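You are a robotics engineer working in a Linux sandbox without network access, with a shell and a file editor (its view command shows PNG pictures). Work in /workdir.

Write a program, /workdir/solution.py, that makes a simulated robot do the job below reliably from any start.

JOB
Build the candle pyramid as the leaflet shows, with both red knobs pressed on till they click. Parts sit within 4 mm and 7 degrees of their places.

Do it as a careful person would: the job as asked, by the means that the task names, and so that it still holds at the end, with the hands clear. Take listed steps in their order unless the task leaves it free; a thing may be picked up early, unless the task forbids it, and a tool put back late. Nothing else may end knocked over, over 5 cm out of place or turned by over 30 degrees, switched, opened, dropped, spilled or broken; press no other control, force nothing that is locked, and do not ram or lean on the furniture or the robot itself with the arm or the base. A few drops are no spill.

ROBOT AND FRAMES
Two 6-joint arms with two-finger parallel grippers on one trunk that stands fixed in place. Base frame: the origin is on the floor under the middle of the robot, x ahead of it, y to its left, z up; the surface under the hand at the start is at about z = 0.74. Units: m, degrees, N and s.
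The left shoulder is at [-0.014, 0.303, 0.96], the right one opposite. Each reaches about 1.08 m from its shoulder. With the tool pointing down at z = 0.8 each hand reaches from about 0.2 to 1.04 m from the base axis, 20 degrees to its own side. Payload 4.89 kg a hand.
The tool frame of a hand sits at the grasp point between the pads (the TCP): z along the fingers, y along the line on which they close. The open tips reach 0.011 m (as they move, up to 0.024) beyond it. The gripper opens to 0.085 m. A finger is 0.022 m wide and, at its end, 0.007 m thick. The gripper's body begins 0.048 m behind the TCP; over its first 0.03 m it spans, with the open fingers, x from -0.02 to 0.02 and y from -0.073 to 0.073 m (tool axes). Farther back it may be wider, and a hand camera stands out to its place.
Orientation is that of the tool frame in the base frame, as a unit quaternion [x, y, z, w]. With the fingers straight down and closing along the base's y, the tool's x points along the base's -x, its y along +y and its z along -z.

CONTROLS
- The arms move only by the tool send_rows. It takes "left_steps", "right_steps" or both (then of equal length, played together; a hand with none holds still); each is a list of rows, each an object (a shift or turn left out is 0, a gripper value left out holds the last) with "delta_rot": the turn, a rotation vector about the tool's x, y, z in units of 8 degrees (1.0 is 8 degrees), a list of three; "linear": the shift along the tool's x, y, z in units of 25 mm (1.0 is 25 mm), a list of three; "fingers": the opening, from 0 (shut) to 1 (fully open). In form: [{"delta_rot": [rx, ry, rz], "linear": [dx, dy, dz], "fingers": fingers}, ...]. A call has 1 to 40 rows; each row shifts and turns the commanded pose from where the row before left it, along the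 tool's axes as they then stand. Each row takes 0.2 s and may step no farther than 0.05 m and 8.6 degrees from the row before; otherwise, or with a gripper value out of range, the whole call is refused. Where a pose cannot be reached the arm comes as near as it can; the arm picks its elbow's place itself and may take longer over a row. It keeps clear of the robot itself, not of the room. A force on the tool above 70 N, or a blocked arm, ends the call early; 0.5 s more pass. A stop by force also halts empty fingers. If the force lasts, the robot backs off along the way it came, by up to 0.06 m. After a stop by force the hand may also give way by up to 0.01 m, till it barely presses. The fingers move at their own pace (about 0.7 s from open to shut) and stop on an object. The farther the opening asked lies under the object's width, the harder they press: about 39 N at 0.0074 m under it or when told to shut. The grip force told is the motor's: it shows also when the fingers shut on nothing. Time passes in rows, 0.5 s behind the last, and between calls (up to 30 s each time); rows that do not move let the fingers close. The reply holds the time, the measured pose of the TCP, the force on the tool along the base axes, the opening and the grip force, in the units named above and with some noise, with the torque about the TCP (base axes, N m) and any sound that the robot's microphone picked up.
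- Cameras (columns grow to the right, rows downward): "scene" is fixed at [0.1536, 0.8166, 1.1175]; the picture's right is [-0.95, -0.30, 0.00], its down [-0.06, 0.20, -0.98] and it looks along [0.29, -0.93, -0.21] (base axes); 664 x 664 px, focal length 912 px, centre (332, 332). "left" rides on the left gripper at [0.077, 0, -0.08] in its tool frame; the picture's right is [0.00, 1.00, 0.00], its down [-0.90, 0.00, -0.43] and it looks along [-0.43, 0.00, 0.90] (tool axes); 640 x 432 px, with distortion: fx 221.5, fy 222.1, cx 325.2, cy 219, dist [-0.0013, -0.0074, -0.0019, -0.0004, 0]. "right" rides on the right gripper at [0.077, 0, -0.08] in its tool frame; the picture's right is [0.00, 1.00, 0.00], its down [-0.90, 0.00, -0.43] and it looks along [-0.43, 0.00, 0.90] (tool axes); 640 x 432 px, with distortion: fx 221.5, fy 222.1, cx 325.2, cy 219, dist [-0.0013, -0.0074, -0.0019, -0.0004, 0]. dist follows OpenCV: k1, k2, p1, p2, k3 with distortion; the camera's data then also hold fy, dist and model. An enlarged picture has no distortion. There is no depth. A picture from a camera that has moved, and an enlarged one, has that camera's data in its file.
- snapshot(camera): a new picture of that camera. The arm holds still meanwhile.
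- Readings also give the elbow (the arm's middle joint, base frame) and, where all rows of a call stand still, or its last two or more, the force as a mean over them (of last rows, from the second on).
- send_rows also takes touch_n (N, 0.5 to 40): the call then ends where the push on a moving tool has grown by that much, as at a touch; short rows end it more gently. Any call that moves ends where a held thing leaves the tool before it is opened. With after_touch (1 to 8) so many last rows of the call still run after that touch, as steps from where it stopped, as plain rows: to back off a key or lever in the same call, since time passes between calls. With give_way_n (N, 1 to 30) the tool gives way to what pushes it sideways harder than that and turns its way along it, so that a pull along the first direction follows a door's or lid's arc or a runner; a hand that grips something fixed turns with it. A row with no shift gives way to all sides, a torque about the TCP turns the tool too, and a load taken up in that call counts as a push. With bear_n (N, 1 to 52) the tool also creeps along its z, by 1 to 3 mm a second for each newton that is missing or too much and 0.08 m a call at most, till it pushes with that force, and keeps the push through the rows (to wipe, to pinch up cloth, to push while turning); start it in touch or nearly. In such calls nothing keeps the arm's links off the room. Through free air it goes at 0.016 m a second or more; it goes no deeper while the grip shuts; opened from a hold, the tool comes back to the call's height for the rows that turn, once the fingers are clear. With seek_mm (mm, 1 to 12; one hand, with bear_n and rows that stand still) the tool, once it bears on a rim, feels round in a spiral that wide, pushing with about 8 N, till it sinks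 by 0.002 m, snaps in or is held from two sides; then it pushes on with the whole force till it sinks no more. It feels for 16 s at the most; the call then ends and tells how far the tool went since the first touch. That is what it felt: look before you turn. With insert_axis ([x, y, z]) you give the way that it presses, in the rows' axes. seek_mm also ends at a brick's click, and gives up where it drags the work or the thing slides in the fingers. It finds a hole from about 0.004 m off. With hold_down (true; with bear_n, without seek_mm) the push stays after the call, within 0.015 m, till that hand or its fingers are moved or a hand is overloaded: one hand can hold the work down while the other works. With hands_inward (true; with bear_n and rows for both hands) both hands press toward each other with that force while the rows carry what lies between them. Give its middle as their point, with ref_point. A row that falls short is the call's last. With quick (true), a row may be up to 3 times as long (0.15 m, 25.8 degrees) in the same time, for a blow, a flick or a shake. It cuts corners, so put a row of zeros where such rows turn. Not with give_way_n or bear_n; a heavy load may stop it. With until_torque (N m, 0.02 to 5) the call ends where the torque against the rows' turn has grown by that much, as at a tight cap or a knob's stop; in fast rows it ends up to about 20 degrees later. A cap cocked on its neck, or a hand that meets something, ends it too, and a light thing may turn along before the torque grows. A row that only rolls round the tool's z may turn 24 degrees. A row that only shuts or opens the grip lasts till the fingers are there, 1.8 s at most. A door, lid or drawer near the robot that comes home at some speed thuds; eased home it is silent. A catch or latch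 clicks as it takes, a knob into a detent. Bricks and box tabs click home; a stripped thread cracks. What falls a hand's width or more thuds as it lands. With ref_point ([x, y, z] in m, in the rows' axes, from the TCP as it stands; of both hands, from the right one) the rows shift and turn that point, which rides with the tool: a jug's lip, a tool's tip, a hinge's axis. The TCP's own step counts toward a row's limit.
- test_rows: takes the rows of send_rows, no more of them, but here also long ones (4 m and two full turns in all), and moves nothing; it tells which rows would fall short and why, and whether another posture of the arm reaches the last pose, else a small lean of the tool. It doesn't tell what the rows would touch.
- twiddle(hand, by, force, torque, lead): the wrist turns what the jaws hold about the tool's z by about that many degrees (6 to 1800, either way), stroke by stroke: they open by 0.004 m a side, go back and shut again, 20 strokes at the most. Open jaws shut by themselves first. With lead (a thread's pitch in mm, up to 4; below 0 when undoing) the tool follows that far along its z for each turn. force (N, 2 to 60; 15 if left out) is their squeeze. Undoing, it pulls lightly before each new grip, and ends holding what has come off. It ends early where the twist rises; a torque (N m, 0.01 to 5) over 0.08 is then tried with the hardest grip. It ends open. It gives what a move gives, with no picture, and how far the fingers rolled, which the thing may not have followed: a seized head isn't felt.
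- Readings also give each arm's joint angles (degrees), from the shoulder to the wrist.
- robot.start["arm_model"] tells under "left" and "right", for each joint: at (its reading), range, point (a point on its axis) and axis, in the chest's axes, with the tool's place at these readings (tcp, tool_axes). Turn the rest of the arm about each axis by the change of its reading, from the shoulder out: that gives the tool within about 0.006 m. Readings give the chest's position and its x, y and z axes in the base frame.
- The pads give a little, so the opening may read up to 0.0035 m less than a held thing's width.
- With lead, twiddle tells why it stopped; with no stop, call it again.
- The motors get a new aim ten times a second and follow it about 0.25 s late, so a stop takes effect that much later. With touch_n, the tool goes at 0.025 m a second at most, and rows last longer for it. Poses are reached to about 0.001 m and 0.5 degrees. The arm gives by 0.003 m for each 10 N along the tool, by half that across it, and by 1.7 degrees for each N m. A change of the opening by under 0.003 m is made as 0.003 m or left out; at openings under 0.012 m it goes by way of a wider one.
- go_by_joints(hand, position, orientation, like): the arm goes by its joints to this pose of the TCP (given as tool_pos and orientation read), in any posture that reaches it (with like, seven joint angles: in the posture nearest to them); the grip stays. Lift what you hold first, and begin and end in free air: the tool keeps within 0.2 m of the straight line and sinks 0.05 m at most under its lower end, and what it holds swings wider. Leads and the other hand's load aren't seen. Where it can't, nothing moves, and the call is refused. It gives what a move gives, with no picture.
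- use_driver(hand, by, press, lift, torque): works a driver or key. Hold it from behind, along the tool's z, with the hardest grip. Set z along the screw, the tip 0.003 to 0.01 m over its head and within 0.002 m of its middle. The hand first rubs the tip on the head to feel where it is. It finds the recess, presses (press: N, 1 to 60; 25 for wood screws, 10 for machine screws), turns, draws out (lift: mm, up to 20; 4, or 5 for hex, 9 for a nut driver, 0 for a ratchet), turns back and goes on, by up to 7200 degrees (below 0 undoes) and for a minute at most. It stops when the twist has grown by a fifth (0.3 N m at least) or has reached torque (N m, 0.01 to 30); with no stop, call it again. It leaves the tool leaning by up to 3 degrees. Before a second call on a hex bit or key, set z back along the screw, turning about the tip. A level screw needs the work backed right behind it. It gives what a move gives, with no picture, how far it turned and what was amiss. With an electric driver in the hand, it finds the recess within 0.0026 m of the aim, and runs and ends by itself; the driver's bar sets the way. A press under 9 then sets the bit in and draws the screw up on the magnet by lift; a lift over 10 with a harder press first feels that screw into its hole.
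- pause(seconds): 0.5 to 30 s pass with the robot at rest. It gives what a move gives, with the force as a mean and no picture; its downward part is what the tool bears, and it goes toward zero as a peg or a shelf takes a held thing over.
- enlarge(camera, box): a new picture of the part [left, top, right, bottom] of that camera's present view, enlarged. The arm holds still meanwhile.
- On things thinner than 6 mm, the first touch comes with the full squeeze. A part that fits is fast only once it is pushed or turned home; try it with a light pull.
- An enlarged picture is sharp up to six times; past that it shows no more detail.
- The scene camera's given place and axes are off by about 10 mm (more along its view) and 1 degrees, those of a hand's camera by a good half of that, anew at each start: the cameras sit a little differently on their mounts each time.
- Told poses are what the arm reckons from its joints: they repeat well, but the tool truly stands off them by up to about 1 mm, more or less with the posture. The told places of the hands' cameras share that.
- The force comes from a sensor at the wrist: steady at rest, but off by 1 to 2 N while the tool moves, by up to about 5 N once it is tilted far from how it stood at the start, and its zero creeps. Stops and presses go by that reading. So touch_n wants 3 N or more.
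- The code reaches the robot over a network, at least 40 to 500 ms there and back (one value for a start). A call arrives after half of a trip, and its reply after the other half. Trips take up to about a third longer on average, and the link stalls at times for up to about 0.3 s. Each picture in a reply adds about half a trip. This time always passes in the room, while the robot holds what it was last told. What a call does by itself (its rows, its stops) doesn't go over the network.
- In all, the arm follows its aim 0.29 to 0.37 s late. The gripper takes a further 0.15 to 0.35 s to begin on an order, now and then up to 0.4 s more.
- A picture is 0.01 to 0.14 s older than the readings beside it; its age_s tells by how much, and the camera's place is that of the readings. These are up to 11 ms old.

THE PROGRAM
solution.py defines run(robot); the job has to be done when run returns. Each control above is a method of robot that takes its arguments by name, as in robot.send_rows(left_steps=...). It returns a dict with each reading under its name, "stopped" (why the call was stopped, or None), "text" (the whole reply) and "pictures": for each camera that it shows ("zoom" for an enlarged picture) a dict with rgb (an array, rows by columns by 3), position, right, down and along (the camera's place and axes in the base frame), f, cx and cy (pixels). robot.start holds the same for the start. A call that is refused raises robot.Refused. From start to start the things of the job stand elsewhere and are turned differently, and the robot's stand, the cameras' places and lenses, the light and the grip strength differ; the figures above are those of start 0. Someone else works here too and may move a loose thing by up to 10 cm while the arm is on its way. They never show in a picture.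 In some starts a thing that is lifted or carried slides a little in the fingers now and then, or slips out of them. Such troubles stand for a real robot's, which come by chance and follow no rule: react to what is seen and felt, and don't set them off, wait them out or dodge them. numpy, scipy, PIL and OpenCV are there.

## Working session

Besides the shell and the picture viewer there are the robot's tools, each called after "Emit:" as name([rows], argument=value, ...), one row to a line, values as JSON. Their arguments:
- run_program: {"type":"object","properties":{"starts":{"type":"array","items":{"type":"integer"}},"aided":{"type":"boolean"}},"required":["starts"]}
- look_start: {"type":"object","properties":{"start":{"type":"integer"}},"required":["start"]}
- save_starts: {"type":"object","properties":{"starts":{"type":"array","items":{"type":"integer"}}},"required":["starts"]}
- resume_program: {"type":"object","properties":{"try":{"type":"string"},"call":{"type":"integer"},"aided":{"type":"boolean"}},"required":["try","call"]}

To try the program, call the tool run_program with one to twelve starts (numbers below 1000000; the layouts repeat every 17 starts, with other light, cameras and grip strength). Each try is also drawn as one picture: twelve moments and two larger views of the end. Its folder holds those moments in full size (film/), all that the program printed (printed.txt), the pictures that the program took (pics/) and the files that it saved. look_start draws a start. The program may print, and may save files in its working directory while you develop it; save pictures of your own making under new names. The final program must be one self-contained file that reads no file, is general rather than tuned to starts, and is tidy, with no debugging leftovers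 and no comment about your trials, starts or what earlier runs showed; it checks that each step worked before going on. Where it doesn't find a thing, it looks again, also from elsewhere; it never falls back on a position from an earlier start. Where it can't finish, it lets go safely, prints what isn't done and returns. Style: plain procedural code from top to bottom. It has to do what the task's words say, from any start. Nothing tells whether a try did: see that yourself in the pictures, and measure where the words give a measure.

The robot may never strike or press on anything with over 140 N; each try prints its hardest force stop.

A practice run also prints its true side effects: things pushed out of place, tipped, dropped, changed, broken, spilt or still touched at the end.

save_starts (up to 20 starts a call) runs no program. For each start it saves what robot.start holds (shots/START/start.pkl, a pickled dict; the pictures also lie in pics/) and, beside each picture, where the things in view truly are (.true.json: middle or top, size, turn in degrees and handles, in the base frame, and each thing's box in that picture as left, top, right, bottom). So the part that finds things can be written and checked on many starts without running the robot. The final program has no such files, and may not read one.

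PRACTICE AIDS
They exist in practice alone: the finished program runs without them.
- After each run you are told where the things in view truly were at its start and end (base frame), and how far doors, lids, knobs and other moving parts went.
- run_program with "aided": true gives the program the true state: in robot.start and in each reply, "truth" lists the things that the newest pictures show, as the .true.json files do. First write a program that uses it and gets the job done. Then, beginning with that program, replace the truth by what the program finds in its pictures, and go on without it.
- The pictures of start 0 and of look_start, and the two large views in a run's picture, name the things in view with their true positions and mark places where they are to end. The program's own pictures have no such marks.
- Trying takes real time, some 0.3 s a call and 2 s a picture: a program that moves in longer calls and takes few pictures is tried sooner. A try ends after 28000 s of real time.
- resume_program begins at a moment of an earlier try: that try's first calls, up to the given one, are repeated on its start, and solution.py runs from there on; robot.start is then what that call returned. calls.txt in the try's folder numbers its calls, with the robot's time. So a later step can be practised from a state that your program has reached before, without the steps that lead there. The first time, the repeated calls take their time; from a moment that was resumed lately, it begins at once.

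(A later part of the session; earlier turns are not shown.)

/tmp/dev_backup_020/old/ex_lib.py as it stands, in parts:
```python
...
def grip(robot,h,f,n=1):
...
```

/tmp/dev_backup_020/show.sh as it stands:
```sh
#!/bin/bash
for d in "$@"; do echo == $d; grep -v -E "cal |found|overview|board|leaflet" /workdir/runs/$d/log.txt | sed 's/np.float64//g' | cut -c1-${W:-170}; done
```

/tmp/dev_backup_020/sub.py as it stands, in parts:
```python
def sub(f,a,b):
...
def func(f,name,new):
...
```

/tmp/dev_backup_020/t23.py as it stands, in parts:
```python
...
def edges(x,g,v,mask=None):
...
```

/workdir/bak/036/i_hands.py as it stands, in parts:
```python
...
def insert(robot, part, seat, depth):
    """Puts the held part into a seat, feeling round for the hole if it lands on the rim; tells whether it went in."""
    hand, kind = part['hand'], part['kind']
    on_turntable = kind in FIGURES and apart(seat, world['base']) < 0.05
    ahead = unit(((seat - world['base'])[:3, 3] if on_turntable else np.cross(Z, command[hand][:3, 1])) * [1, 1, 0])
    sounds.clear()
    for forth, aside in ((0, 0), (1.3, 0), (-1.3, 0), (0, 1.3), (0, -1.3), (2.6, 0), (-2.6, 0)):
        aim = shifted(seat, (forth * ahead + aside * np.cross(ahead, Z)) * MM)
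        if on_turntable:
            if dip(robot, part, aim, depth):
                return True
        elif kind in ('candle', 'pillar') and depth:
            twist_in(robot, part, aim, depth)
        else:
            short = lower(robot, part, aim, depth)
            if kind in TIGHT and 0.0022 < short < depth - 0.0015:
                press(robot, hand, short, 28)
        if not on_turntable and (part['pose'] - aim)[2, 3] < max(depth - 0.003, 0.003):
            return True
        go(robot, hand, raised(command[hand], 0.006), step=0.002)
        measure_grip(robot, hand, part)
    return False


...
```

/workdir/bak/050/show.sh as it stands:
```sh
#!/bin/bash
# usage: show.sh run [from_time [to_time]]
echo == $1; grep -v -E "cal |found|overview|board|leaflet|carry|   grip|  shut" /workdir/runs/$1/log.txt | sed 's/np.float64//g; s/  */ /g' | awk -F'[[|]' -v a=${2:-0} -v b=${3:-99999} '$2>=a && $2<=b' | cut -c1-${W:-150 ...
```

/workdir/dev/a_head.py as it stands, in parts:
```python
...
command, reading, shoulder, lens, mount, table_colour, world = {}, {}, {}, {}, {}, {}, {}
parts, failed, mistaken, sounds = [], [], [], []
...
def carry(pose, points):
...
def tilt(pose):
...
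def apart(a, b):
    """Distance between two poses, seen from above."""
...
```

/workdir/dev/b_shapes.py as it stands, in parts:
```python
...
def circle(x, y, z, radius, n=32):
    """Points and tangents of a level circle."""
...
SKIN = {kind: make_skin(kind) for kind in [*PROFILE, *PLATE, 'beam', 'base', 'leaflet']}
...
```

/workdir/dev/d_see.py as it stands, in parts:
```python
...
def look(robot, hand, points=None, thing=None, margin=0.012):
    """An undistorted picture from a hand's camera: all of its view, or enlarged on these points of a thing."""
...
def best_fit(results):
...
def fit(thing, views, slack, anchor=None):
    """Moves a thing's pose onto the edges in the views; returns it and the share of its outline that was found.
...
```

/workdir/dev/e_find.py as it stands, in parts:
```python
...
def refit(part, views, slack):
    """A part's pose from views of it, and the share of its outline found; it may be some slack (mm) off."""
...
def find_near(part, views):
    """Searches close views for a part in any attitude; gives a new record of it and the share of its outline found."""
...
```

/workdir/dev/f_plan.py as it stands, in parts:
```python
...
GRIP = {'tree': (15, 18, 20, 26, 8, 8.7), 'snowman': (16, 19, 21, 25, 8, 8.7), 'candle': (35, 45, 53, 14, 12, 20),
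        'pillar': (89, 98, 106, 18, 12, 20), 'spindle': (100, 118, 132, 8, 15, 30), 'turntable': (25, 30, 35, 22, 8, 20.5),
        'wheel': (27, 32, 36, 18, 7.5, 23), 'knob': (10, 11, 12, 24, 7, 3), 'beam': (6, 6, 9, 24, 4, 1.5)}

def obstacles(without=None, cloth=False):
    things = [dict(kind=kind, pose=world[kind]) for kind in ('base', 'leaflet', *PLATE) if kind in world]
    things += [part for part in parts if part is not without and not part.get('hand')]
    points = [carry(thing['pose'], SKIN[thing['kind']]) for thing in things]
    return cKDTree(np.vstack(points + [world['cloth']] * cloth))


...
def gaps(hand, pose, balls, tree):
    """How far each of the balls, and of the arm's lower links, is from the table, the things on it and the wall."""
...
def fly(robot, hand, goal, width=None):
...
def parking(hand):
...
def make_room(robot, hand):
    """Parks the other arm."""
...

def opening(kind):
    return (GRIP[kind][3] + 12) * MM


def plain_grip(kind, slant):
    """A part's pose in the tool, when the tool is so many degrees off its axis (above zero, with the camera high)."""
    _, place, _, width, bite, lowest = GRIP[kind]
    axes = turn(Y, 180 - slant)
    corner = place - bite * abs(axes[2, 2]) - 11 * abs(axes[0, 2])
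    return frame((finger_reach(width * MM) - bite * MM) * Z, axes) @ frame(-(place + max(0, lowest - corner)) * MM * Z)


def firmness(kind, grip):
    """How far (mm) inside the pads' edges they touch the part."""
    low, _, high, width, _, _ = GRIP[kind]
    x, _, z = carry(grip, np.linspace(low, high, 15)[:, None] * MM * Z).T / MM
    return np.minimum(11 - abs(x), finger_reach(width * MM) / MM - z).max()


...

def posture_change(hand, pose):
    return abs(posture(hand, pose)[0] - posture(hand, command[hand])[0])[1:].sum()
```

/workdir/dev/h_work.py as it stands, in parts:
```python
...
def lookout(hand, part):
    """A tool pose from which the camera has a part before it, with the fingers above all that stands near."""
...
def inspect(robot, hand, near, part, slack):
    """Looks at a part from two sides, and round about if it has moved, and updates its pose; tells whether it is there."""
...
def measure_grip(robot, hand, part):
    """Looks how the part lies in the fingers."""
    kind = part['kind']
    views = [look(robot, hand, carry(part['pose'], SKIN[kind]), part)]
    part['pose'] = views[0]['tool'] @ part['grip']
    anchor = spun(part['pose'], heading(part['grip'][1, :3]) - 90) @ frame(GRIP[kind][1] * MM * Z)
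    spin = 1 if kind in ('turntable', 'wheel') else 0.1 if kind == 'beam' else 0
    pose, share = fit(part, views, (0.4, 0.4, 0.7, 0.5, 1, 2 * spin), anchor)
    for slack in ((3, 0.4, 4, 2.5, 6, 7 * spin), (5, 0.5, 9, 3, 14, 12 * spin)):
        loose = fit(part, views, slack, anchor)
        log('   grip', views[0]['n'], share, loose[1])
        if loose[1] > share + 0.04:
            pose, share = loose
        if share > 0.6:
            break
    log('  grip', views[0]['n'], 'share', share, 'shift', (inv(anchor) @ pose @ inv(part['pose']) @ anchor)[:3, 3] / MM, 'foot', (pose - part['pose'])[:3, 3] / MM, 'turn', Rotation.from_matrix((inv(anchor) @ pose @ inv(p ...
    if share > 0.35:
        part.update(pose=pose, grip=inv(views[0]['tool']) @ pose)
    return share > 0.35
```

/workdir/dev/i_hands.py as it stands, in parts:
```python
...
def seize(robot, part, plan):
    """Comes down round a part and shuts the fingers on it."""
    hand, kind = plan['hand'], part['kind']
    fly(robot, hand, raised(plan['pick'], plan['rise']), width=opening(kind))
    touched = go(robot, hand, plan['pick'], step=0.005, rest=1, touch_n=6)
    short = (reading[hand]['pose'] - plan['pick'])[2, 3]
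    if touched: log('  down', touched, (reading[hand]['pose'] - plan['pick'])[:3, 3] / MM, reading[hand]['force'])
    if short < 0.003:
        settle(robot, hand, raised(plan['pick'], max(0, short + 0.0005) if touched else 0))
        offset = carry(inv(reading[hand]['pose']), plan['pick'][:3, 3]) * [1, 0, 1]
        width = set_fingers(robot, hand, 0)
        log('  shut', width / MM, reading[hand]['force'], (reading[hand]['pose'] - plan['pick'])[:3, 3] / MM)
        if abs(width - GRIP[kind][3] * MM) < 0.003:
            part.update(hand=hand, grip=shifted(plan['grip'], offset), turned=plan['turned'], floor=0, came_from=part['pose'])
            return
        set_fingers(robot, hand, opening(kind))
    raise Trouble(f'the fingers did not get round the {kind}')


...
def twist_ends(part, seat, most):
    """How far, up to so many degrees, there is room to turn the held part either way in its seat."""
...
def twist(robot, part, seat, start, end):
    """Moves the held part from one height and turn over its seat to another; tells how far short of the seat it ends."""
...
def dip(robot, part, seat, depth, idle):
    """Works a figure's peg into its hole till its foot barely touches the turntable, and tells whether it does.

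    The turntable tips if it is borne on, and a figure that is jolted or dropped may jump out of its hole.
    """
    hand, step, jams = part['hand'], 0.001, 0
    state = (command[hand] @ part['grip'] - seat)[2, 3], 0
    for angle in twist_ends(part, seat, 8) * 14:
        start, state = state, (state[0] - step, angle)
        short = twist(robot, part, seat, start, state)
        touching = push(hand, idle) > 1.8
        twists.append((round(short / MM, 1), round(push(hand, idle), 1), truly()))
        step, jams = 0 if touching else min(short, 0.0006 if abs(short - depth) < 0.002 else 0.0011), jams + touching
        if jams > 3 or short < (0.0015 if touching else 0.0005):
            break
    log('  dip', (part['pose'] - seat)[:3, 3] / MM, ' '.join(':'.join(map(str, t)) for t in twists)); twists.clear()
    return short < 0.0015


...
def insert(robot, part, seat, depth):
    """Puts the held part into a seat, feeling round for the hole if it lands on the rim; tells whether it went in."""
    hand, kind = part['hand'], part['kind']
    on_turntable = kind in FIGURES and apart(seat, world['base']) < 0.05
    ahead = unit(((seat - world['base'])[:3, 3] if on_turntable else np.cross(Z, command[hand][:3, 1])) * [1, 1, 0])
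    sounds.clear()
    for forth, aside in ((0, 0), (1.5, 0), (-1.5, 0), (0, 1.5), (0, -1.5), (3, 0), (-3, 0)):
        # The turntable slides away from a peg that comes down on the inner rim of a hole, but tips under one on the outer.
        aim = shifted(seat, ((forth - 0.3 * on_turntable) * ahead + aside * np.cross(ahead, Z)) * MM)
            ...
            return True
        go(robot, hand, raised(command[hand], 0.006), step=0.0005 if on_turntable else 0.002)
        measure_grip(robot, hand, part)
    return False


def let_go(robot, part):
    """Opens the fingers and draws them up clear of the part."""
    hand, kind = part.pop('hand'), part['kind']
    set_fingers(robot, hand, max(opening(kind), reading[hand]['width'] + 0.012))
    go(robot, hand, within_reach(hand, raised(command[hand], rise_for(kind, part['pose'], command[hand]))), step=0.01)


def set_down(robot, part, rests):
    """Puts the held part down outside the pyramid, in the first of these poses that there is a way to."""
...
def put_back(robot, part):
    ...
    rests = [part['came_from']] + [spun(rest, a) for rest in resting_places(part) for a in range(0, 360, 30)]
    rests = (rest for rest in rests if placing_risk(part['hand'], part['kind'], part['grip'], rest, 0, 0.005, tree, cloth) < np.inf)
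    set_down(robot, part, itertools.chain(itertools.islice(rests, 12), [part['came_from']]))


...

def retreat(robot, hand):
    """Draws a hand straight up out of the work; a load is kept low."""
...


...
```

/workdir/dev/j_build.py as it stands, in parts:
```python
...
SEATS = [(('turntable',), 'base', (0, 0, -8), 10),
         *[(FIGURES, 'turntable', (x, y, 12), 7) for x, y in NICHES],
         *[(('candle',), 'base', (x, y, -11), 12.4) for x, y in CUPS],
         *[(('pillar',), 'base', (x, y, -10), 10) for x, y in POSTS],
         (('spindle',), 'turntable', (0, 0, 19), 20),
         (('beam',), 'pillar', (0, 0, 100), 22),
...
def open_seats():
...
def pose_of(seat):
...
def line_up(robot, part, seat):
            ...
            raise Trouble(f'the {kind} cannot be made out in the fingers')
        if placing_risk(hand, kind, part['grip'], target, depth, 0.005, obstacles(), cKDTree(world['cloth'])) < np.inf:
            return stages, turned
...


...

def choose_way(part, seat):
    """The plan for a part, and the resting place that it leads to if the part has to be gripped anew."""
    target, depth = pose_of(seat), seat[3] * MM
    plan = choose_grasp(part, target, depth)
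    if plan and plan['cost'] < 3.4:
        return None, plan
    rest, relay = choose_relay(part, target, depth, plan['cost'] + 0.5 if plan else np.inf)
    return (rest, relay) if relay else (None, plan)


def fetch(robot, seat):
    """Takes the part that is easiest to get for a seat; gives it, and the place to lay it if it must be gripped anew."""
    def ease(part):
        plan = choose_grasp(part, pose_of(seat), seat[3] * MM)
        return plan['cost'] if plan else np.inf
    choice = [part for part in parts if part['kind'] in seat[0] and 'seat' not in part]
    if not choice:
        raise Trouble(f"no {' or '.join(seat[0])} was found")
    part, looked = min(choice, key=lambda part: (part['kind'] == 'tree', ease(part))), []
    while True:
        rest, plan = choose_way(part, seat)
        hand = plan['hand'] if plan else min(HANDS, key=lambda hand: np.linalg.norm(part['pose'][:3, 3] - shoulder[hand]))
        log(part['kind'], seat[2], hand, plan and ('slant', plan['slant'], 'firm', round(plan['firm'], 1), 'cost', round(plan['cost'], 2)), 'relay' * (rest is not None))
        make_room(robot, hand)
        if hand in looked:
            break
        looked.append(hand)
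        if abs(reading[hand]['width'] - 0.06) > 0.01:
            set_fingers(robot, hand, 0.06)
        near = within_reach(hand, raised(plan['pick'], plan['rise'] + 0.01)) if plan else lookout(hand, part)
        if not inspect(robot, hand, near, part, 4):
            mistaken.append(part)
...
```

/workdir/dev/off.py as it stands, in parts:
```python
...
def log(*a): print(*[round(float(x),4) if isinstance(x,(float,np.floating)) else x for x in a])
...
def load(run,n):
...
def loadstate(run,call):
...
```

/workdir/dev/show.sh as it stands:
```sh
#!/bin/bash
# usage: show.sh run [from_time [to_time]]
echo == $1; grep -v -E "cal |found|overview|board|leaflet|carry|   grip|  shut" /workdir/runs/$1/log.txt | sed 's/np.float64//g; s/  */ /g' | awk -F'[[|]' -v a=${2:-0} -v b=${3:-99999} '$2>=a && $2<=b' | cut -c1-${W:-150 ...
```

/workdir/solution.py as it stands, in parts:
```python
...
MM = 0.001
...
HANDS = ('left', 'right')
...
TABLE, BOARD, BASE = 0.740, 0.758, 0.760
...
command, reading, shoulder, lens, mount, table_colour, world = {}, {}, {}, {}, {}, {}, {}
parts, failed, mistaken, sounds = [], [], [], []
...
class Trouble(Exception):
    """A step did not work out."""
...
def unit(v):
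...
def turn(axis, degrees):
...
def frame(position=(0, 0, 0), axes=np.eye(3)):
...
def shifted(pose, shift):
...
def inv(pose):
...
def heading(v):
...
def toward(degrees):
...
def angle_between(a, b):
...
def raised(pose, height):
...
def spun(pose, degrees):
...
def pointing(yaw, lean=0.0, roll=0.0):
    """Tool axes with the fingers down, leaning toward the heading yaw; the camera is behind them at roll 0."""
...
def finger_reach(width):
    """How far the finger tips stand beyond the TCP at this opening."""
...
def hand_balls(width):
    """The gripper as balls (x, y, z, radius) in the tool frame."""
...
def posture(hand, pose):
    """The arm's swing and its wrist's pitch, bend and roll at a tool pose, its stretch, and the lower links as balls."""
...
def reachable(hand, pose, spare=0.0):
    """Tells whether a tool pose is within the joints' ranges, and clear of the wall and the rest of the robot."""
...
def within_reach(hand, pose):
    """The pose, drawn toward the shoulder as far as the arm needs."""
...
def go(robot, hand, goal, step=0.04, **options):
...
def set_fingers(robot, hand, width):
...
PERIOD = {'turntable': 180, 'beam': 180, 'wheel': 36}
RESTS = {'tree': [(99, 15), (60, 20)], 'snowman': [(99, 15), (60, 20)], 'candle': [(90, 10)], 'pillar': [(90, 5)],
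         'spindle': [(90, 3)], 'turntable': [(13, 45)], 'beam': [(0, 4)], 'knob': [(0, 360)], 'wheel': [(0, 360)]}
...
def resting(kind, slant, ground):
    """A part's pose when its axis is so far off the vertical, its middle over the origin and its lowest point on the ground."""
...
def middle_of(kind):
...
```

```bash
cd /workdir/dev && W=200 ./show.sh ../runs/056_start309 349 434 | cut -c1-180 | head -24; cat >> off.py <<'E'
def loadview(run,call,n):
    loadstate(run,call); d=pickle.load(open(f'/workdir/runs/{run}/v{n:03d}.pkl','rb'))
    world.update(d['world']); parts[:]=d['parts']
    for p in parts:
        if 'seat' in p: p['seat']=next(s for s in SEATS if s[0]==p['seat'][0] and s[2][:2]==p['seat'][2][:2])
    return d
def plot(centre,half=0.2,extra=(),S=500):
    im=np.full((S,S,3),255,np.uint8); f=lambda P:np.int32((np.asarray(centre[:2])-P[:,:2])[:,::-1]/half*S/2+S/2)
    for u in f(world['table']): cv2.circle(im,tuple(u.tolist()),1,(220,220,220),-1)
    for u in f(world['cloth']): cv2.circle(im,tuple(u.tolist()),1,(0,140,0),-1)
    P=obstacles().data; P=P[np.argsort(P[:,2])]
    for u,z in zip(f(P),P[:,2]):
        t=min(1,(z-.74)/.14); cv2.circle(im,tuple(u.tolist()),1,(int(255*(1-t)),int(160*(1-t)),int(255*t)),-1)
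    for Q,c in extra:
        for u in f(np.atleast_2d(Q)): cv2.circle(im,tuple(u.tolist()),2,c,-1)
    return im
E
cat > t50.py <<'E'
from off import *
import off
CASES=[('050_start307',None,None,'snowman'),('053_start307',None,None,'tree'),('054_start307',None,None,'tree'),('055_start309',None,None,'tree'),('056_start309',None,None,'tree'),('050_start308',None,None,'knob')]
def case(k):
    run,_,_,kind=CASES[k]
    call=max(int(f.split('state')[-1][:-4]) for f in glob.glob(f'/workdir/runs/{run}/state*.pkl'))
    n=max(int(f[-7:-4]) for f in glob.glob(f'/workdir/runs/{run}/v*.pkl'))
    d=loadview(run,call,n); part=min((p for p in parts if p['kind']==kind and 'seat' not in p),key=lambda p:apart(p['pose'],d['thing']['pose']))
    if tilt(part['pose'])<45 or 1:
        V=[load(run,n-1),load(run,n)]
        part.update(max(find_near(part,V),(dict(pose=refit(part,V,4)[0]),refit(part,V,4)[1]),key=lambda r:r[1])[0])
    seat=next(s for s in open_seats() if kind in s[0])
    return part,seat
if __name__=='__main__':
    ims=[]
    for k in range(len(CASES)):
        part,seat=case(k); print(CASES[k][0],part['pose'][:3,3],tilt(part['pose']))
        pickle.dump(({k:getattr(off,k) for k in ('command','reading','shoulder','lens','mount','table_colour','world','parts','failed','mistaken','offsets')},part,seat),open(f'/tmp/case{k}.pkl','wb'))
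        ims.append(plot(part['pose'][:3,3],0.2,[(carry(part['pose'],SKIN[part['kind']][::9]),(0,0,0))],420))
    cv2.imwrite('/workdir/v/m.png',np.vstack([np.hstack(ims[:3]),np.hstack(ims[3:])]))
E
python3 t50.py | grep -v near
```

```text
== ../runs/056_start309
[349|251] near 0.23 [(0.16, 119), (0.16, 19), (0.13, 31), (0.12, 130), (0.12, 104)]
[349|251] again tree [56, 57] share 0.09 moved [-3. -5.78 0.09] tilt 0.53
[349|251] seated tree False 0.65 -0.09 0.36 False
[349|251] review turntable 0.72 [ 0.48 0.03 16.24]
[360|257] inspect turntable [58, 59] share 0.72 moved [ 0.89 0.5 -0.79] at [0.75 0.04 0.75] tilt 0.26
[360|257] seated turntable True 0.3 -0.92 26.24 False
[375|267] lower [ 0.26 0.05 -0.28] [-1.3 0.5 6.3] False []
[384|276] inspect turntable [61, 62] share 0.85 moved [ 0.12 0.03 -0.65] at [0.75 0.04 0.75] tilt 0.17
[384|276] seated turntable True 0.11 -0.65 22.23 False
[399|286] lower [-0.13 0.05 -0.3 ] [-1.5 0.5 6.2] False []
[407|295] inspect turntable [64, 65] share 0.8 moved [ 0.17 0.22 -0.75] at [0.75 0.04 0.75] tilt 0.17
[407|295] seated turntable True 0.22 -0.75 22.21 False
[422|305] lower [-0.67 0.37 -0.3 ] [-2. 0.3 6.3] False []
[433|315] inspect turntable [67, 68] share 0.84 moved [-0.33 0.27 -0.71] at [0.75 0.04 0.75] tilt 0.25
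[433|315] seated turntable True 0.4 -0.71 22.44 False
[433|315] ranked [0.44, 0.36, 0.35]
[433|315] near 0.57 [(0.42, 80), (0.41, 97), (0.39, 103), (0.38, 119), (0.38, 35)]
[433|315] ranked [0.32, 0.29, 0.31]
[433|315] near 0.44 [(0.63, 2), (0.6, 19), (0.52, 30), (0.46, 39), (0.38, 132)]
[433|315] tree (0, 33, 12) left ('slant', (82.5), 'firm', (7.9), 'cost', (2.86)) relay
050_start307 [0.5968 0.1702 0.7561] 99.53345570149173
053_start307 [0.5678 0.2864 0.7559] 100.04845461010845
054_start307 [0.6462 0.2195 0.7556] 99.09008296398127
055_start309 [0.8712 0.0061 0.7556] 99.53092479799146
056_start309 [0.8024 0.2304 0.7554] 99.65172259590241
050_start308 [ 0.8612 -0.1346  0.7791] 152.1044310930008
```

View /workdir/v/m.png

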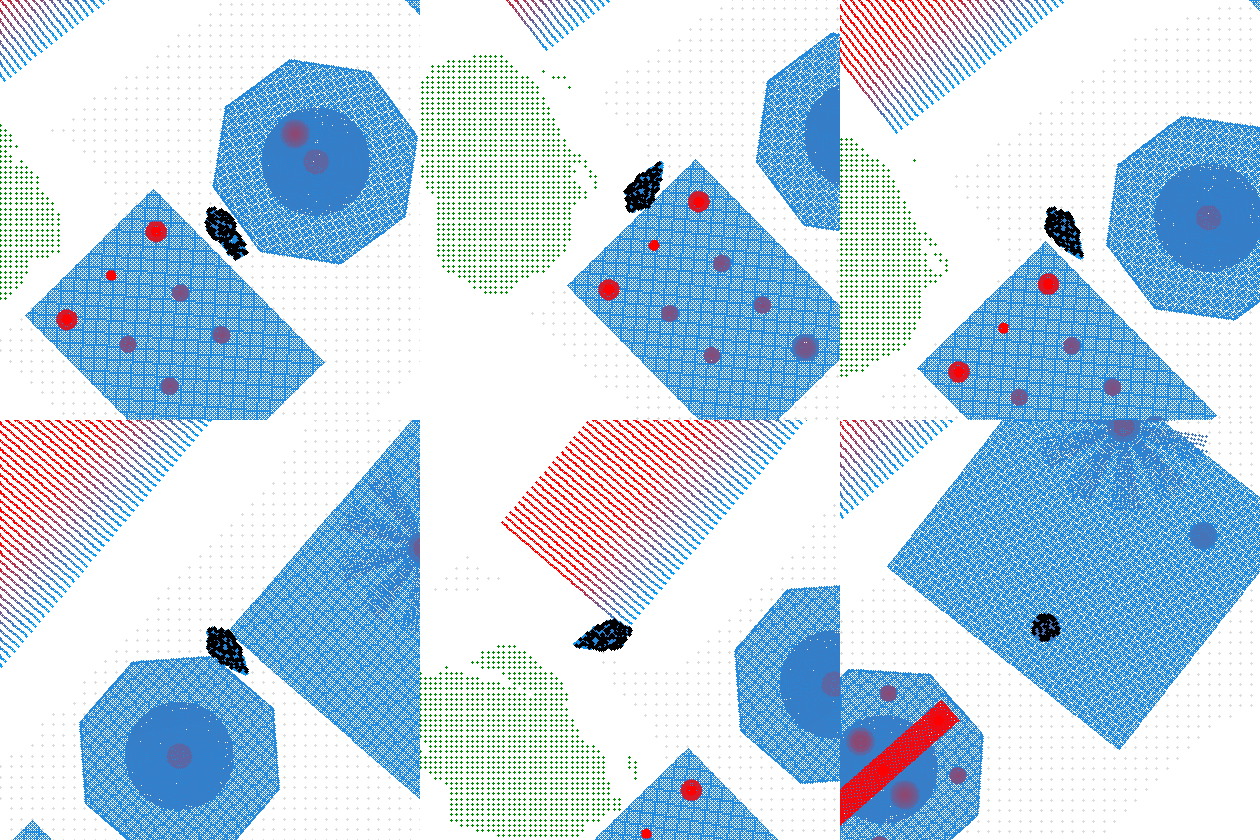

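```bash
cd /workdir/dev && cat > /tmp/e.py <<'E'
from sub import sub, func
import re
F='f_plan.py'
sub(F, """

def obstacles(""", """SPREAD = 0.012


def obstacles(""")
s=open(F).read()
a=s.index("def opening(kind):"); b=s.index("def plain_grip")
s=s[:a]+s[b:]
a=s.index("def firmness("); b=s.index("def posture_change")
s=s[:a]+'''def grips_for(part, seat):
    """Ways to hold a part, mildest first: a rating, its pose in the tool, its width, and where the pads may touch its axis."""
    kind, before, after, middle = part['kind'], tilt(part['pose']), tilt(seat), middle_of(part['kind'])
    low, _, high, width = np.multiply(GRIP[kind][:4], MM)
    grips = [(0.00035 * ((before - a) ** 2 + (after - a) ** 2) + 0.004 * min(abs(a), 100), plain_grip(kind, sign * a), width, np.linspace(low * Z, high * Z, 15))
             for a in np.arange(0, 151, 7.5) for sign in ((-1, 1) if a else (1,)) if abs(after - a) < 70 and abs(before - a) < 70]
    if middle[2] < 0.035 and min(before, after) > 60:
        grips += [(1.5 + 50 * abs(x), frame([x, 0, finger_reach(2 * middle[2]) - 0.008], turn(Z, roll) @ turn(Y, 90)) @ frame(-middle),
                   2 * middle[2], middle[None]) for x in (0, 0.005, -0.005) for roll in (90, -90)]
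    return sorted(grips, key=lambda grip: grip[0])


def firmness(points, width):
    """How far (mm) the best of some points in the tool's frame is inside the pads' edges."""
    return np.minimum(0.011 - abs(points[:, 0]), finger_reach(width) - points[:, 2]).max() / MM


def risk(hand, pose, width, rise, tree, cloth):
    """A rating of the way straight down to a pose with the fingers so wide open; infinite where it cannot be gone."""
    if not (reachable(hand, pose) and reachable(hand, raised(pose, rise), 0.002)):
        return np.inf
    balls = hand_balls(round(width, 3))
    (*_, roll), stretch, links = posture(hand, pose)
    needed = np.where(np.r_[balls[:, 3], links[:, 3]] > 0.0045, 0.005, 0.0007)
    total = 25 * max(0, stretch - 0.77) + 0.01 * max(0, abs(roll) - 130)
    for height in np.arange(0, rise, 0.012):
        gap = gaps(hand, raised(pose, height), balls, tree) - needed
        if gap.min() < 0:
            return np.inf
        total += 0.03 * (np.maximum(0, 1 - gap / 0.01) ** 2).sum()
    if cloth.n:
        total += 0.05 * (cloth.query(carry(pose, balls[:, :3]), distance_upper_bound=0.045)[0] < balls[:, 3] + 0.004).sum()
    return total


def rise_for(hold, tool):
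    """How far the tool has to rise for the finger tips to be well over the part that it has held at this pose."""
    tips = carry(tool, hand_balls(round(hold['width'] + SPREAD, 3))[:, :3])[:, 2].min()
    return max(0.03, carry(tool @ hold['grip'], SKIN[hold['kind']])[:, 2].max() + 0.012 - tips)


def turns_for(kind):
    """The turns about its own axis with which a part may go into its seat."""
    return np.arange(0, 360, PERIOD.get(kind, 15))


def placing_risk(hold, seat, depth, spare, tree, cloth):
    tool = seat @ inv(hold['grip'])
    if tool[2, 2] > -0.25:
        return np.inf
    return risk(hold['hand'], raised(tool, spare), hold['width'] + SPREAD, max(rise_for(hold, tool), depth + 0.015), tree, cloth)


def choose_turn(part, seat, depth):
    """The turn with which the held part is best put into its seat."""
    tree, cloth = obstacles(), cKDTree(world['cloth'])

    def cost(turned):
        rating = placing_risk(part, spun(seat, turned), depth, 0.001, tree, cloth)
        if rating == np.inf:
            rating = 5 + placing_risk(part, spun(seat, turned), depth, 0.005, tree, cloth)
        return rating + 0.002 * posture_change(part['hand'], spun(seat, turned) @ inv(part['grip']))
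    least, turned = min((cost(turned), turned) for turned in part['turned'] + turns_for(part['kind']))
    if least == np.inf:
        raise Trouble(f"the {part['kind']} cannot be put in as it lies in the fingers")
    return turned


def choose_grasp(part, seat, depth, limit=np.inf, hands=HANDS):
    """The best way to take a part so that it can be put straight into a seat: hand, grip, and where to pick it."""
    kind, pose, best = part['kind'], part['pose'], dict(cost=limit)
    tree, cloth = obstacles(part), cKDTree(world['cloth'])
    if abs(tilt(pose) - 90) > 60:
        spins = np.arange(0, 360, {'beam': 180, 'turntable': 22.5}.get(kind, 15))
    else:
        spins = heading(pose[2, :3]) + np.array([0, 12, -12, 25, -25, 180, 192, 168, 205, 155])
    for (effort, plain, width, touched), hand in itertools.product(grips_for(part, seat), hands):
        rough, places = effort + 0.3 * (apart(command[hand], parking(hand)) < 0.03), {}
        tips = np.vstack([hand_balls(round(width + more, 3)) for more in (0, SPREAD)])
        for spin in spins:
            tool = spun(pose, spin) @ inv(plain)
            if rough > best['cost'] or tool[2, 2] > -0.4 or not reachable(hand, tool):
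                continue
            for _ in range(5):
                tool = raised(tool, max(0, 0.0013 - gaps(hand, tool, tips[tips[:, 2] > finger_reach(width) - 0.011], tree).min()))
            hold = dict(kind=kind, hand=hand, grip=inv(tool) @ pose, width=width, pick=tool)
            firm, rise = firmness(carry(hold['grip'], touched), width), rise_for(hold, tool)
            cost = rough + 0.25 * max(0, 6.5 - firm) ** 2 + 0.002 * posture_change(hand, tool)
            cost += sum(0.7 for tried in failed if tried[:2] == (kind, hand) and (tried[2] * tool)[:3, :3].sum() > 2.7)
            if firm > 2 and cost < best['cost']:
                cost += risk(hand, tool, width + SPREAD, rise, tree, cloth)
            if firm <= 2 or cost >= best['cost']:
                continue
            for turned in turns_for(kind) - spin * (kind not in PERIOD):
                key = (round(turned + spin) % 360, *np.round(hold['grip'][:3, 3], 3))
                if key not in places:
                    places[key] = placing_risk(hold, spun(seat, turned), depth, 0.001, tree, cloth)
                if cost + places[key] < best['cost']:
                    best = dict(hold, cost=cost + places[key], rise=rise, turned=turned, firm=firm)
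    return best if 'hand' in best else None


def resting_places(part):
    """Poses in which a part can be laid down on a clear spot of the table, nearest to the base first."""
    kind, things = part['kind'], obstacles(part, cloth=True).data
    room = cKDTree(things[:, :2]).query(world['table'])[0] - np.linalg.norm(SKIN[kind] - middle_of(kind), axis=1).max()
    spots = sorted(world['table'][room > 0.025], key=lambda spot: np.linalg.norm(spot - world['base'][:2, 3]))
    chosen = []
    for spot in spots:
        if len(chosen) < 5 and all(np.linalg.norm(spot - earlier) > 0.07 for earlier in chosen):
            chosen.append(spot)
    slants = [RESTS[kind][0][0]] + [85] * (kind == 'knob' and tilt(part['pose']) > 100)
    return [frame([*spot, 0], turn(Z, a)) @ resting(kind, slant, TABLE) for slant in slants for spot in chosen for a in range(0, 360, 30)]


def choose_relay(part, seat, depth, limit):
    """A pose on the table from which a part is much easier to put into its seat, and the way to lay it there."""
    best = None, None
    for rest in resting_places(part):
        kept, part['pose'] = part['pose'], rest
        onward = choose_grasp(part, seat, depth, min(limit, 3.3))
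        part['pose'] = kept
        plan = onward and choose_grasp(part, rest, 0, limit - onward['cost'])
        if plan:
            best, limit = (rest, plan), plan['cost'] + onward['cost'] - 0.3
            if plan['cost'] < 1.3:
                break
    return best


def strokes_for(part):
    """Shifts along the table that would bring a part farther into the open, each with its gain."""
    skin, things = carry(part['pose'], SKIN[part['kind']][::5]), obstacles(part, cloth=True).data
    low, tall = (cKDTree(things[things[:, 2] > skin[:, 2].min() + height, :2]) for height in (0.004, 0.05))
    table, middle = cKDTree(world['table']), skin.mean(0)

    def room(shift):
        near = [min(tree.query((skin + shift)[:, :2])[0].min(), most) for tree, most in ((low, 0.025), (tall, 0.06))]
        return near[0], near[0] + 0.3 * near[1] - 0.5 * table.query((middle + shift)[:2])[0] - 0.08 * np.linalg.norm(shift)
    strokes, (gap, start) = [], room(np.zeros(3))
    for yaw in range(0, 360, 10):
        for length in np.arange(0.01, 0.13, 0.01):
            left, rating = room(length * toward(yaw))
            if left < min(gap, 0.002) + 0.02 * (length - 0.06) - 0.0005:
                break
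            strokes.append((rating - start, length * toward(yaw)))
    return sorted((stroke for stroke in strokes if stroke[0] > 0 and np.linalg.norm(stroke[1]) > 0.025), key=lambda stroke: -stroke[0])


def choose_nudge(part):
    """The best way to push a part into the open with the shut finger tips: hand, first pose and shift of the tool, and of the part."""
    skin, tree, cloth = carry(part['pose'], SKIN[part['kind']]), obstacles(part), cKDTree(world['cloth'])
    whole, axis, best = obstacles(), carry(part['pose'], np.outer((1, 0.05, 1.95), middle_of(part['kind']))), (np.inf, None)
    for gain, shift in strokes_for(part):
        way = unit(shift)
        for aim in axis[axis @ way <= axis[0] @ way]:
            ahead = skin[abs((skin - aim) @ np.cross(Z, way)) < 0.006]
            back, floor = ((aim - ahead) @ way).max() + 0.016, skin[:, 2].min() + 0.002
            for hand, (lean, yaw), roll in itertools.product(HANDS, [(0, 0)] + [(25, a) for a in range(0, 360, 60)], range(0, 360, 90)):
                cost = -100 * gain + 0.02 * lean + 0.8 * (abs(way @ part['pose'][:3, 2]) < 0.9 and aim @ way < axis[0] @ way)
                tool = frame(aim - back * way, turn(toward(yaw), lean) @ pointing(heading(way), 0, roll)) @ frame(-finger_reach(0) * Z)
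                lowest = carry(tool, hand_balls(0.0)[:, :3])[:, 2].min()
                for height in np.arange(floor, ahead[:, 2].max() - 0.004, 0.004) if cost < best[0] and reachable(hand, tool) else ():
                    first, stroke = raised(tool, height - lowest), shift + 0.008 * way
                    total = cost + 80 * (height - floor) + risk(hand, first, 0, 0.04, whole, cloth)
                    for share in np.linspace(1, 0.1, 7):
                        total += risk(hand, shifted(first, share * stroke), 0, 0.04, tree, cloth) / 7 if total < best[0] else 0
                    best = min(best, (total, (hand, first, stroke, shift)), key=lambda option: option[0])
    return best[1]


'''+s[b:]
open(F,'w').write(s)
H='i_hands.py'
sub(H,"width=opening(kind))\n    touched","width=plan['width'] + SPREAD)\n    touched")
sub(H,"if abs(width - GRIP[kind][3] * MM) < 0.003:","if abs(width - plan['width']) < max(0.003, 0.11 * plan['width']):")
sub(H,"part.update(hand=hand, grip=shifted(plan['grip'], offset), turned=plan['turned'], floor=0, came_from=part['pose'])","part.update(hand=hand, grip=shifted(plan['grip'], offset), width=plan['width'], turned=plan['turned'], floor=0, came_from=part['pose'])")
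sub(H,"set_fingers(robot, hand, opening(kind))\n    raise","set_fingers(robot, hand, plan['width'] + SPREAD)\n    raise")
func(H,'let_go','''def let_go(robot, part):
    """Opens the fingers and draws them up clear of the part. The tree, which jumps easily, first settles between them."""
    hand = part.pop('hand')
    if part['kind'] == 'tree' and tilt(part['pose']) < 8:
        set_fingers(robot, hand, reading[hand]['width'] + 0.001)
    set_fingers(robot, hand, max(part['width'], reading[hand]['width']) + SPREAD)
    go(robot, hand, within_reach(hand, raised(command[hand], rise_for(part, command[hand]))), step=0.01)
''')
sub(H,"placing_risk(part['hand'], part['kind'], part['grip'], rest,","placing_risk(part, rest,")
sub(H,"""    hand, step, jams = part['hand'], 0.001, 0
    state = (command[hand] @ part['grip'] - seat)[2, 3], 0
    for angle in twist_ends(part, seat, 8) * 14:""","""    hand, ends, step, jams = part['hand'], twist_ends(part, seat, 8), 0.001, 0
    state = (command[hand] @ part['grip'] - seat)[2, 3], 0
    for angle in ends * 14:""")
sub(H,"""    return short < 0.0015
""","""    for angle in ends * 2 * int(short > 0.0028):
        start, state = state, (state[0] + 0.0012, angle)
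        twist(robot, part, seat, start, state)
    return short <= 0.0028
""")
sub(H,"""step=0.0005 if on_turntable else 0.002)
        measure_grip(robot, hand, part)
""","""step=0.002)
        if not measure_grip(robot, hand, part):
            break
""")
sub(H,"def retreat(",'''def nudge(robot, part):
    """Pushes a part that lies where the fingers cannot get round it a little way into the open."""
    plan = choose_nudge(part)
    if not plan:
        raise Trouble(f"the {part['kind']} cannot be got at")
    hand, first, stroke, shift = plan
    log('nudge', part['kind'], hand, first[:3, 3], first[:3, 2], stroke / MM)
    make_room(robot, hand)
    set_fingers(robot, hand, 0)
    fly(robot, hand, raised(first, 0.04))
    if go(robot, hand, first, step=0.005, rest=1, touch_n=6):
        go(robot, hand, raised(command[hand], 0.002), step=0.002)
    go(robot, hand, shifted(command[hand], stroke), step=0.003, rest=1, touch_n=8)
    log('  nudged', (command[hand] - first)[:3, 3] / MM, reading[hand]['force'])
    part['pose'] = shifted(part['pose'], shift + ((command[hand] - first)[:3, 3] - stroke) * [1, 1, 0])
    go(robot, hand, raised(shifted(command[hand], -0.004 * unit(stroke)), 0.04), step=0.005)


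def retreat(''')
J='j_build.py'
sub(J,"placing_risk(hand, kind, part['grip'], target,","placing_risk(part, target,")
func(J,'choose_way','''def choose_way(part, seat):
    """The plan for a part, and the resting place that it leads to if the part has to be gripped anew."""
    target, depth = pose_of(seat), seat[3] * MM
    plan = choose_grasp(part, target, depth)
    cost = plan['cost'] + 4 * (part['kind'] == 'knob' and tilt(part['pose']) > 20) if plan else np.inf
    rest, relay = choose_relay(part, target, depth, cost + 0.5) if cost > 3.4 else (None, None)
    return (rest, relay) if relay else (None, plan)


def size_up(robot, part, seat):
    """Looks at a loose part with the hand that is to take it; gives what choose_way gives."""
    looked = []
    while True:
        rest, plan = choose_way(part, seat)
        hand = plan['hand'] if plan else min(HANDS, key=lambda hand: np.linalg.norm(part['pose'][:3, 3] - shoulder[hand]))
        log(part['kind'], seat[2], hand, plan and ('slant', round(angle_between(plan['grip'][:3, 2], -Z)), 'wide', round(plan['width'] / MM), 'firm', round(plan['firm'], 1), 'cost', round(plan['cost'], 2)), 'relay' * (rest is not None))
        make_room(robot, hand)
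        if hand in looked:
            return rest, plan
        looked.append(hand)
        if abs(reading[hand]['width'] - 0.06) > 0.01:
            set_fingers(robot, hand, 0.06)
        near = within_reach(hand, raised(plan['pick'], plan['rise'] + 0.01)) if plan else lookout(hand, part)
        if not inspect(robot, hand, near, part, 4):
            mistaken.append(part)
            raise Trouble(f"the {part['kind']} is not where it was")
''')
func(J,'fetch','''def fetch(robot, seat):
    """Takes the part that is easiest to get for a seat; gives it, and the place to lay it if it must be gripped anew."""
    def ease(part):
        plan = choose_grasp(part, pose_of(seat), seat[3] * MM)
        return part['kind'] == 'tree', plan['cost'] if plan else np.inf
    choice = [part for part in parts if part['kind'] in seat[0] and 'seat' not in part]
    if not choice:
        raise Trouble(f"no {' or '.join(seat[0])} was found")
    part = min(choice, key=ease)
    for nudges in itertools.count():
        rest, plan = size_up(robot, part, seat)
        if plan and (plan['cost'] < 7 or nudges > 1 or not choose_nudge(part)):
            break
        if nudges == 4:
            raise Trouble(f"the {part['kind']} cannot be taken")
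        nudge(robot, part)
    failed.append((part['kind'], plan['hand'], plan['pick']))
    seize(robot, part, plan)
    go(robot, plan['hand'], raised(plan['pick'], plan['rise']), step=0.008)
    return part, rest
''')
W='h_work.py'
sub(W,"""        if share > 0.6:
            break
""","""        if share > 0.6:
            break
    if share < 0.45:
        views = [look(robot, hand, carry(part['pose'], SKIN[kind]), part, 0.035)]
        swung = [anchor @ frame(axes=turn(Y, angle)) @ inv(anchor) @ part['pose'] for angle in range(-75, 76, 15)]
        pose, share = best_fit([(pose, share + 0.1)] + [fit(dict(part, pose=start), views, slack, anchor) for start in swung])
        share -= 0.1 * (share < 0.55)
""")
E
PYTHONPATH=. python3 /tmp/e.py && ./build.sh && python3 lint.py ../solution.py; grep -n "opening(" *_*.py; sed -n '/^def fit/,$p' d_see.py
cat > t51.py <<'E'
from off import *
import off
def getcase(k):
    S,part,seat=pickle.load(open(f'/tmp/case{k}.pkl','rb'))
    for n in S:
        g=getattr(off,n)
        if isinstance(S[n],dict): g.clear(); g.update(S[n])
        else: g[:]=S[n]
    for p in parts:
        if 'seat' in p: p['seat']=next(s for s in SEATS if s[0]==p['seat'][0] and s[2][:2]==p['seat'][2][:2])
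    failed.clear(); return part,next(s for s in SEATS if s[0]==seat[0] and s[2]==seat[2])
if __name__=='__main__':
    ims=[]
    for k in range(6):
        part,seat=getcase(k); t=time.time(); rest,plan=choose_way(part,seat); t1=time.time()
        print(k,plan and {n:np.round(plan[n],3) if n!='hand' else plan[n] for n in ('hand','width','cost','firm')},rest is not None and round(tilt(rest)),round(t1-t,1))
        nu=choose_nudge(part); print('   nudge',nu and (nu[0],nu[1][:3,3],nu[1][:3,2],nu[2]),round(time.time()-t1,1))
        ex=[(carry(part['pose'],SKIN[part['kind']][::9]),(0,0,0))]
        if nu: ex+=[(carry(nu[1],hand_balls(0.)[:,:3]),(255,0,255)),(carry(part['pose'],SKIN[part['kind']][::19])+nu[3],(128,128,128))]
        if rest is not None: ex+=[(carry(rest,SKIN[part['kind']][::19]),(0,200,255))]
        ims.append(plot(part['pose'][:3,3],0.2,ex,420))
    cv2.imwrite('/workdir/v/m.png',np.vstack([np.hstack(ims[:3]),np.hstack(ims[3:])]))
E
timeout 550 python3 t51.py
```

```text
2010 ../solution.py
unused globals {'os'}
def fit(thing, views, slack, anchor=None):
    """Moves a thing's pose onto the edges in the views; returns it and the share of its outline that was found.

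    slack is how far off the pose may be, in mm along and degrees about the axes of the anchor.
    """
    anchor = thing['pose'] if anchor is None else anchor
    sigma, local = np.r_[np.multiply(slack[:3], MM), np.radians(slack[3:])] + 1e-7, inv(anchor) @ thing['pose']

    def contours(step):
        moved = nudged(anchor, step)
        found = [(view, *contour(thing, moved @ local, view, moved)) for view in views]
        return [c for c in found if len(c[1]) >= 8]

    def refine(step, reaches):
        share = 0.0
        for reach in reaches:
            found = contours(step)
            if not found:
                return 0.0, step
            peaks = [edge_peaks(*edge_profiles(view, pixels, normals, reach), reach) for view, pixels, normals, _ in found]
            (miss, strength), slopes = np.hstack(peaks), np.vstack([c[3] for c in found])
            trust, change = np.clip((strength - 0.012) / 0.03, 0, 1), np.zeros(6)
            for _ in range(4):
                weight = trust / (1 + ((miss - slopes @ change) / (0.3 * reach)) ** 2) ** 2 / 4
                normal = slopes.T @ (weight[:, None] * slopes) + np.diag(sigma ** -2)
                change = np.linalg.solve(normal, slopes.T @ (weight * miss) - step / sigma ** 2)
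            step, share = step + change, np.mean(trust * (abs(miss - slopes @ change) < 1.0))
        return share, step

    # Many random poses are rated on the edge profiles, and the best few are refined.
    trials, rating = np.random.default_rng(0).normal(size=(3000, 6)) * sigma, np.zeros(3000)
    trials[0], blur = 0, 1.5
    for view, pixels, normals, slopes in contours(np.zeros(6)):
        shifts = trials @ slopes.T
        reach = min(60, np.percentile(abs(shifts), 99) + 2)
        steps, strength = edge_profiles(view, pixels, normals, reach)
        blur = max(blur, reach / 10)
        strength = ndimage.maximum_filter1d(np.minimum(strength, 0.08), int(reach / 5) + 1, axis=1)
        cells = np.clip(np.round((shifts - steps[0]) * 2), 0, len(steps) - 1).astype(int)
        rating += ndimage.gaussian_filter1d(strength, reach / 10 + 1, axis=1)[np.arange(len(pixels)), cells].sum(1)
    starts = [trials[0], *trials[np.argsort(-rating)[:4]]]
    step = max((refine(start, (2 * blur, 1.4 * blur, blur, 2)) for start in starts), key=lambda result: result[0])[1]
    share, step = refine(step, (2, 1.5, 1.5))
    return nudged(anchor, step) @ local, share

0 {'hand': 'left', 'width': np.float64(0.053), 'cost': np.float64(2.616), 'firm': np.float64(5.069)} 99 34.7
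   nudge ('left', array([0.5495, 0.1244, 0.7721]), array([-0.366 ,  0.2113, -0.9063]), array([0.0981, 0.0823, 0.    ])) 13.4
1 None False 43.1
   nudge ('left', array([0.5613, 0.283 , 0.7836]), array([-0.366 , -0.2113, -0.9063]), array([ 0.0768, -0.0135,  0.    ])) 39.3
2 {'hand': 'left', 'width': np.float64(0.026), 'cost': np.float64(2.971), 'firm': np.float64(3.578)} 99 37.4
   nudge ('right', array([0.5905, 0.1668, 0.772 ]), array([ 0.    ,  0.4226, -0.9063]), array([0.0674, 0.0566, 0.    ])) 52.3
3 {'hand': 'left', 'width': np.float64(0.055), 'cost': np.float64(4.013), 'firm': np.float64(4.234)} 99 30.3
   nudge ('right', array([ 0.8193, -0.0512,  0.7757]), array([ 0.    ,  0.4226, -0.9063]), array([0.0501, 0.0598, 0.    ])) 38.1
4 {'hand': 'left', 'width': np.float64(0.055), 'cost': np.float64(5.478), 'firm': np.float64(2.88)} 99 22.0
   nudge ('left', array([0.8022, 0.2786, 0.7709]), array([ 0.366 ,  0.2113, -0.9063]), array([-0.039 , -0.0675,  0.    ])) 5.0Traceback (most recent call last):
  File "/workdir/dev/t51.py", line 15, in <module>
    part,seat=getcase(k); t=time.time(); rest,plan=choose_way(part,seat); t1=time.time()
                                                   ~~~~~~~~~~^^^^^^^^^^^
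  File "/workdir/dev/j_build.py", line 178, in choose_way
    rest, relay = choose_relay(part, target, depth, cost + 0.5) if cost > 3.4 else (None, None)
                  ~~~~~~~~~~~~^^^^^^^^^^^^^^^^^^^^^^^^^^^^^^^^^
  File "/workdir/dev/f_plan.py", line 234, in choose_relay
    for rest in resting_places(part):
                ~~~~~~~~~~~~~~^^^^^^
  File "/workdir/dev/f_plan.py", line 227, in resting_places
    slants = [RESTS[kind][0][0]] + [85] * (kind == 'knob' and tilt(part['pose']) > 100)
                                   ~~~~~^~~~~~~~~~~~~~~~~~~~~~~~~~~~~~~~~~~~~~~~~~~~~~~
TypeError: can't multiply sequence by non-int of type 'numpy.bool'
```

```bash
cd /workdir/dev && sed -i "s/\[85\] \* (kind == 'knob'/[85] * int(kind == 'knob'/" f_plan.py && cat > /tmp/t.py <<'E'
from t51 import *
import cProfile,pstats
part,seat=getcase(5); t=time.time(); rest,plan=choose_way(part,seat); print(plan and (plan['hand'],plan['cost'],plan['firm'],plan['pick'][:3,2]),tilt(rest),time.time()-t)
part,seat=getcase(1)
tree,cloth=obstacles(part),cKDTree(world['cloth']); pose=part['pose']
for eff,plain,width,touched in grips_for(part,pose):
    if width<.04: continue
    for spin in heading(pose[2,:3])+np.array([0,12,-12,25,-25,40,-40,180,192,168,205,155,220,140]):
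        tool=spun(pose,spin)@inv(plain)
        if tool[2,2]>-.4: continue
        tips=np.vstack([hand_balls(round(width+m,3)) for m in (0,SPREAD)]); t0=tool
        for _ in range(5): tool=raised(tool,max(0,.0013-gaps('left',tool,tips[tips[:,2]>finger_reach(width)-.011],tree).min()))
        B=hand_balls(round(width+SPREAD,3)); g=gaps('left',tool,B,tree)
        print(round(eff,2),tool[:3,2].round(2),tool[:3,0].round(1),reachable('left',tool),round((tool-t0)[2,3]/MM,1),round(firmness(carry(inv(tool)@pose,touched),width),1),round(g.min()/MM,1),(B[g.argmin()]/MM).round() if g.argmin()<len(B) else 'link')
E
PYTHONPATH=. python3 /tmp/t.py | head -32
```

```text
Traceback (most recent call last):
  File "/tmp/t.py", line 1, in <module>
    from t51 import *
  File "/workdir/dev/t51.py", line 1, in <module>
    from off import *
  File "/workdir/dev/off.py", line 2, in <module>
    for _f in sorted(glob.glob('/workdir/dev/[a-k]_*.py')): exec(compile(open(_f).read(),_f,'exec'))
                                                            ~~~~^^^^^^^^^^^^^^^^^^^^^^^^^^^^^^^^^^^^
  File "/workdir/dev/a_head.py", line 9, in <module>
    import cv2
ModuleNotFoundError: No module named 'cv2'
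```

```bash
cd /workdir/dev && PYTHONPATH=.:$PYTHONPATH python3 /tmp/t.py | head -30
```

```text
('right', np.float64(2.567928502141928), np.float64(6.305437151180267), array([-0.045 , -0.303 , -0.9519])) 85.0 65.12074255943298
1.5 [-0.14  0.1  -0.98] [0.6 0.8 0. ] True 11.1 -3.0 -18.3 [-44.   0. -96.  21.]
1.5 [-0.03  0.27 -0.96] [0.6 0.8 0.2] True 10.7 -2.3 -14.7 [-44.   0. -96.  21.]
1.5 [-0.26 -0.08 -0.96] [ 0.5  0.8 -0.2] True 8.8 -0.5 3.9 [-44.   0. -96.  21.]
1.5 [ 0.11  0.44 -0.89] [0.6 0.7 0.4] True 10.2 -1.1 -30.4 [   0.    0. -128.   40.]
1.5 [-0.37 -0.26 -0.89] [ 0.4  0.8 -0.4] True 7.7 1.1 2.8 [10. 40. 16.  0.]
1.5 [ 0.25  0.61 -0.75] [0.5 0.6 0.6] True 9.3 1.0 -12.1 [  4.   9. -63.  15.]
1.5 [-0.47 -0.46 -0.75] [ 0.3  0.7 -0.6] True 8.9 1.3 2.4 [10. 40. 16.  0.]
1.5 [-0.14  0.1  -0.98] [-0.6 -0.8 -0. ] True 11.1 -3.0 -3.5 [  52.    0. -116.   12.]
1.5 [-0.03  0.27 -0.96] [-0.6 -0.8 -0.2] True 10.7 -2.3 -14.5 [   0.    0. -128.   40.]
1.5 [-0.26 -0.08 -0.96] [-0.5 -0.8  0.2] True 8.8 -0.5 -12.3 [  82.    0. -102.   21.]
1.5 [ 0.11  0.44 -0.89] [-0.6 -0.7 -0.4] True 10.2 -1.1 -30.4 [   0.    0. -128.   40.]
1.5 [-0.37 -0.26 -0.89] [-0.4 -0.8  0.4] True 7.7 1.1 2.8 [-10. -40.  16.   0.]
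1.5 [ 0.25  0.61 -0.75] [-0.5 -0.6 -0.6] True 9.3 1.0 -16.1 [ -44.    0. -114.   21.]
1.5 [-0.47 -0.46 -0.75] [-0.3 -0.7  0.6] True 8.9 1.3 2.4 [-10. -40.  16.   0.]
1.75 [-0.14  0.1  -0.98] [0.6 0.8 0. ] True 10.7 -2.5 -19.6 [-44.   0. -96.  21.]
1.75 [-0.03  0.27 -0.96] [0.6 0.8 0.2] True 13.9 -5.4 -16.3 [   0.    0. -128.   40.]
1.75 [-0.26 -0.08 -0.96] [ 0.5  0.8 -0.2] True 8.8 -0.5 -0.3 [-44.   0. -96.  21.]
1.75 [ 0.11  0.44 -0.89] [0.6 0.7 0.4] True 16.4 -6.7 -24.7 [   0.    0. -128.   40.]
1.75 [-0.37 -0.26 -0.89] [ 0.4  0.8 -0.4] True 7.0 1.8 4.2 [10. 40. 16.  0.]
1.75 [ 0.25  0.61 -0.75] [0.5 0.6 0.6] True 16.6 -4.5 -10.7 [ -4.   9. -63.  15.]
1.75 [-0.47 -0.46 -0.75] [ 0.3  0.7 -0.6] True 5.8 2.4 2.4 [10. 40. 16.  0.]
1.75 [-0.14  0.1  -0.98] [-0.6 -0.8 -0. ] True 4.0 4.1 -8.2 [  52.    0. -116.   12.]
1.75 [-0.03  0.27 -0.96] [-0.6 -0.8 -0.2] True 5.0 3.2 -13.2 [   0.    0. -128.   40.]
1.75 [-0.26 -0.08 -0.96] [-0.5 -0.8  0.2] True 7.0 1.2 -16.2 [  82.    0. -102.   21.]
1.75 [ 0.11  0.44 -0.89] [-0.6 -0.7 -0.4] True 5.6 3.0 -34.1 [   0.    0. -128.   40.]
1.75 [-0.37 -0.26 -0.89] [-0.4 -0.8  0.4] True 9.8 -0.7 2.8 [-10. -40.  16.   0.]
1.75 [ 0.25  0.61 -0.75] [-0.5 -0.6 -0.6] True 5.8 2.4 -14.1 [ -4.  -9. -63.  15.]
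1.75 [-0.47 -0.46 -0.75] [-0.3 -0.7  0.6] True 12.1 -1.1 2.4 [-10. -40.  16.   0.]
1.75 [-0.14  0.1  -0.98] [0.6 0.8 0. ] True 4.0 4.1 -17.4 [-44.   0. -96.  21.]
```

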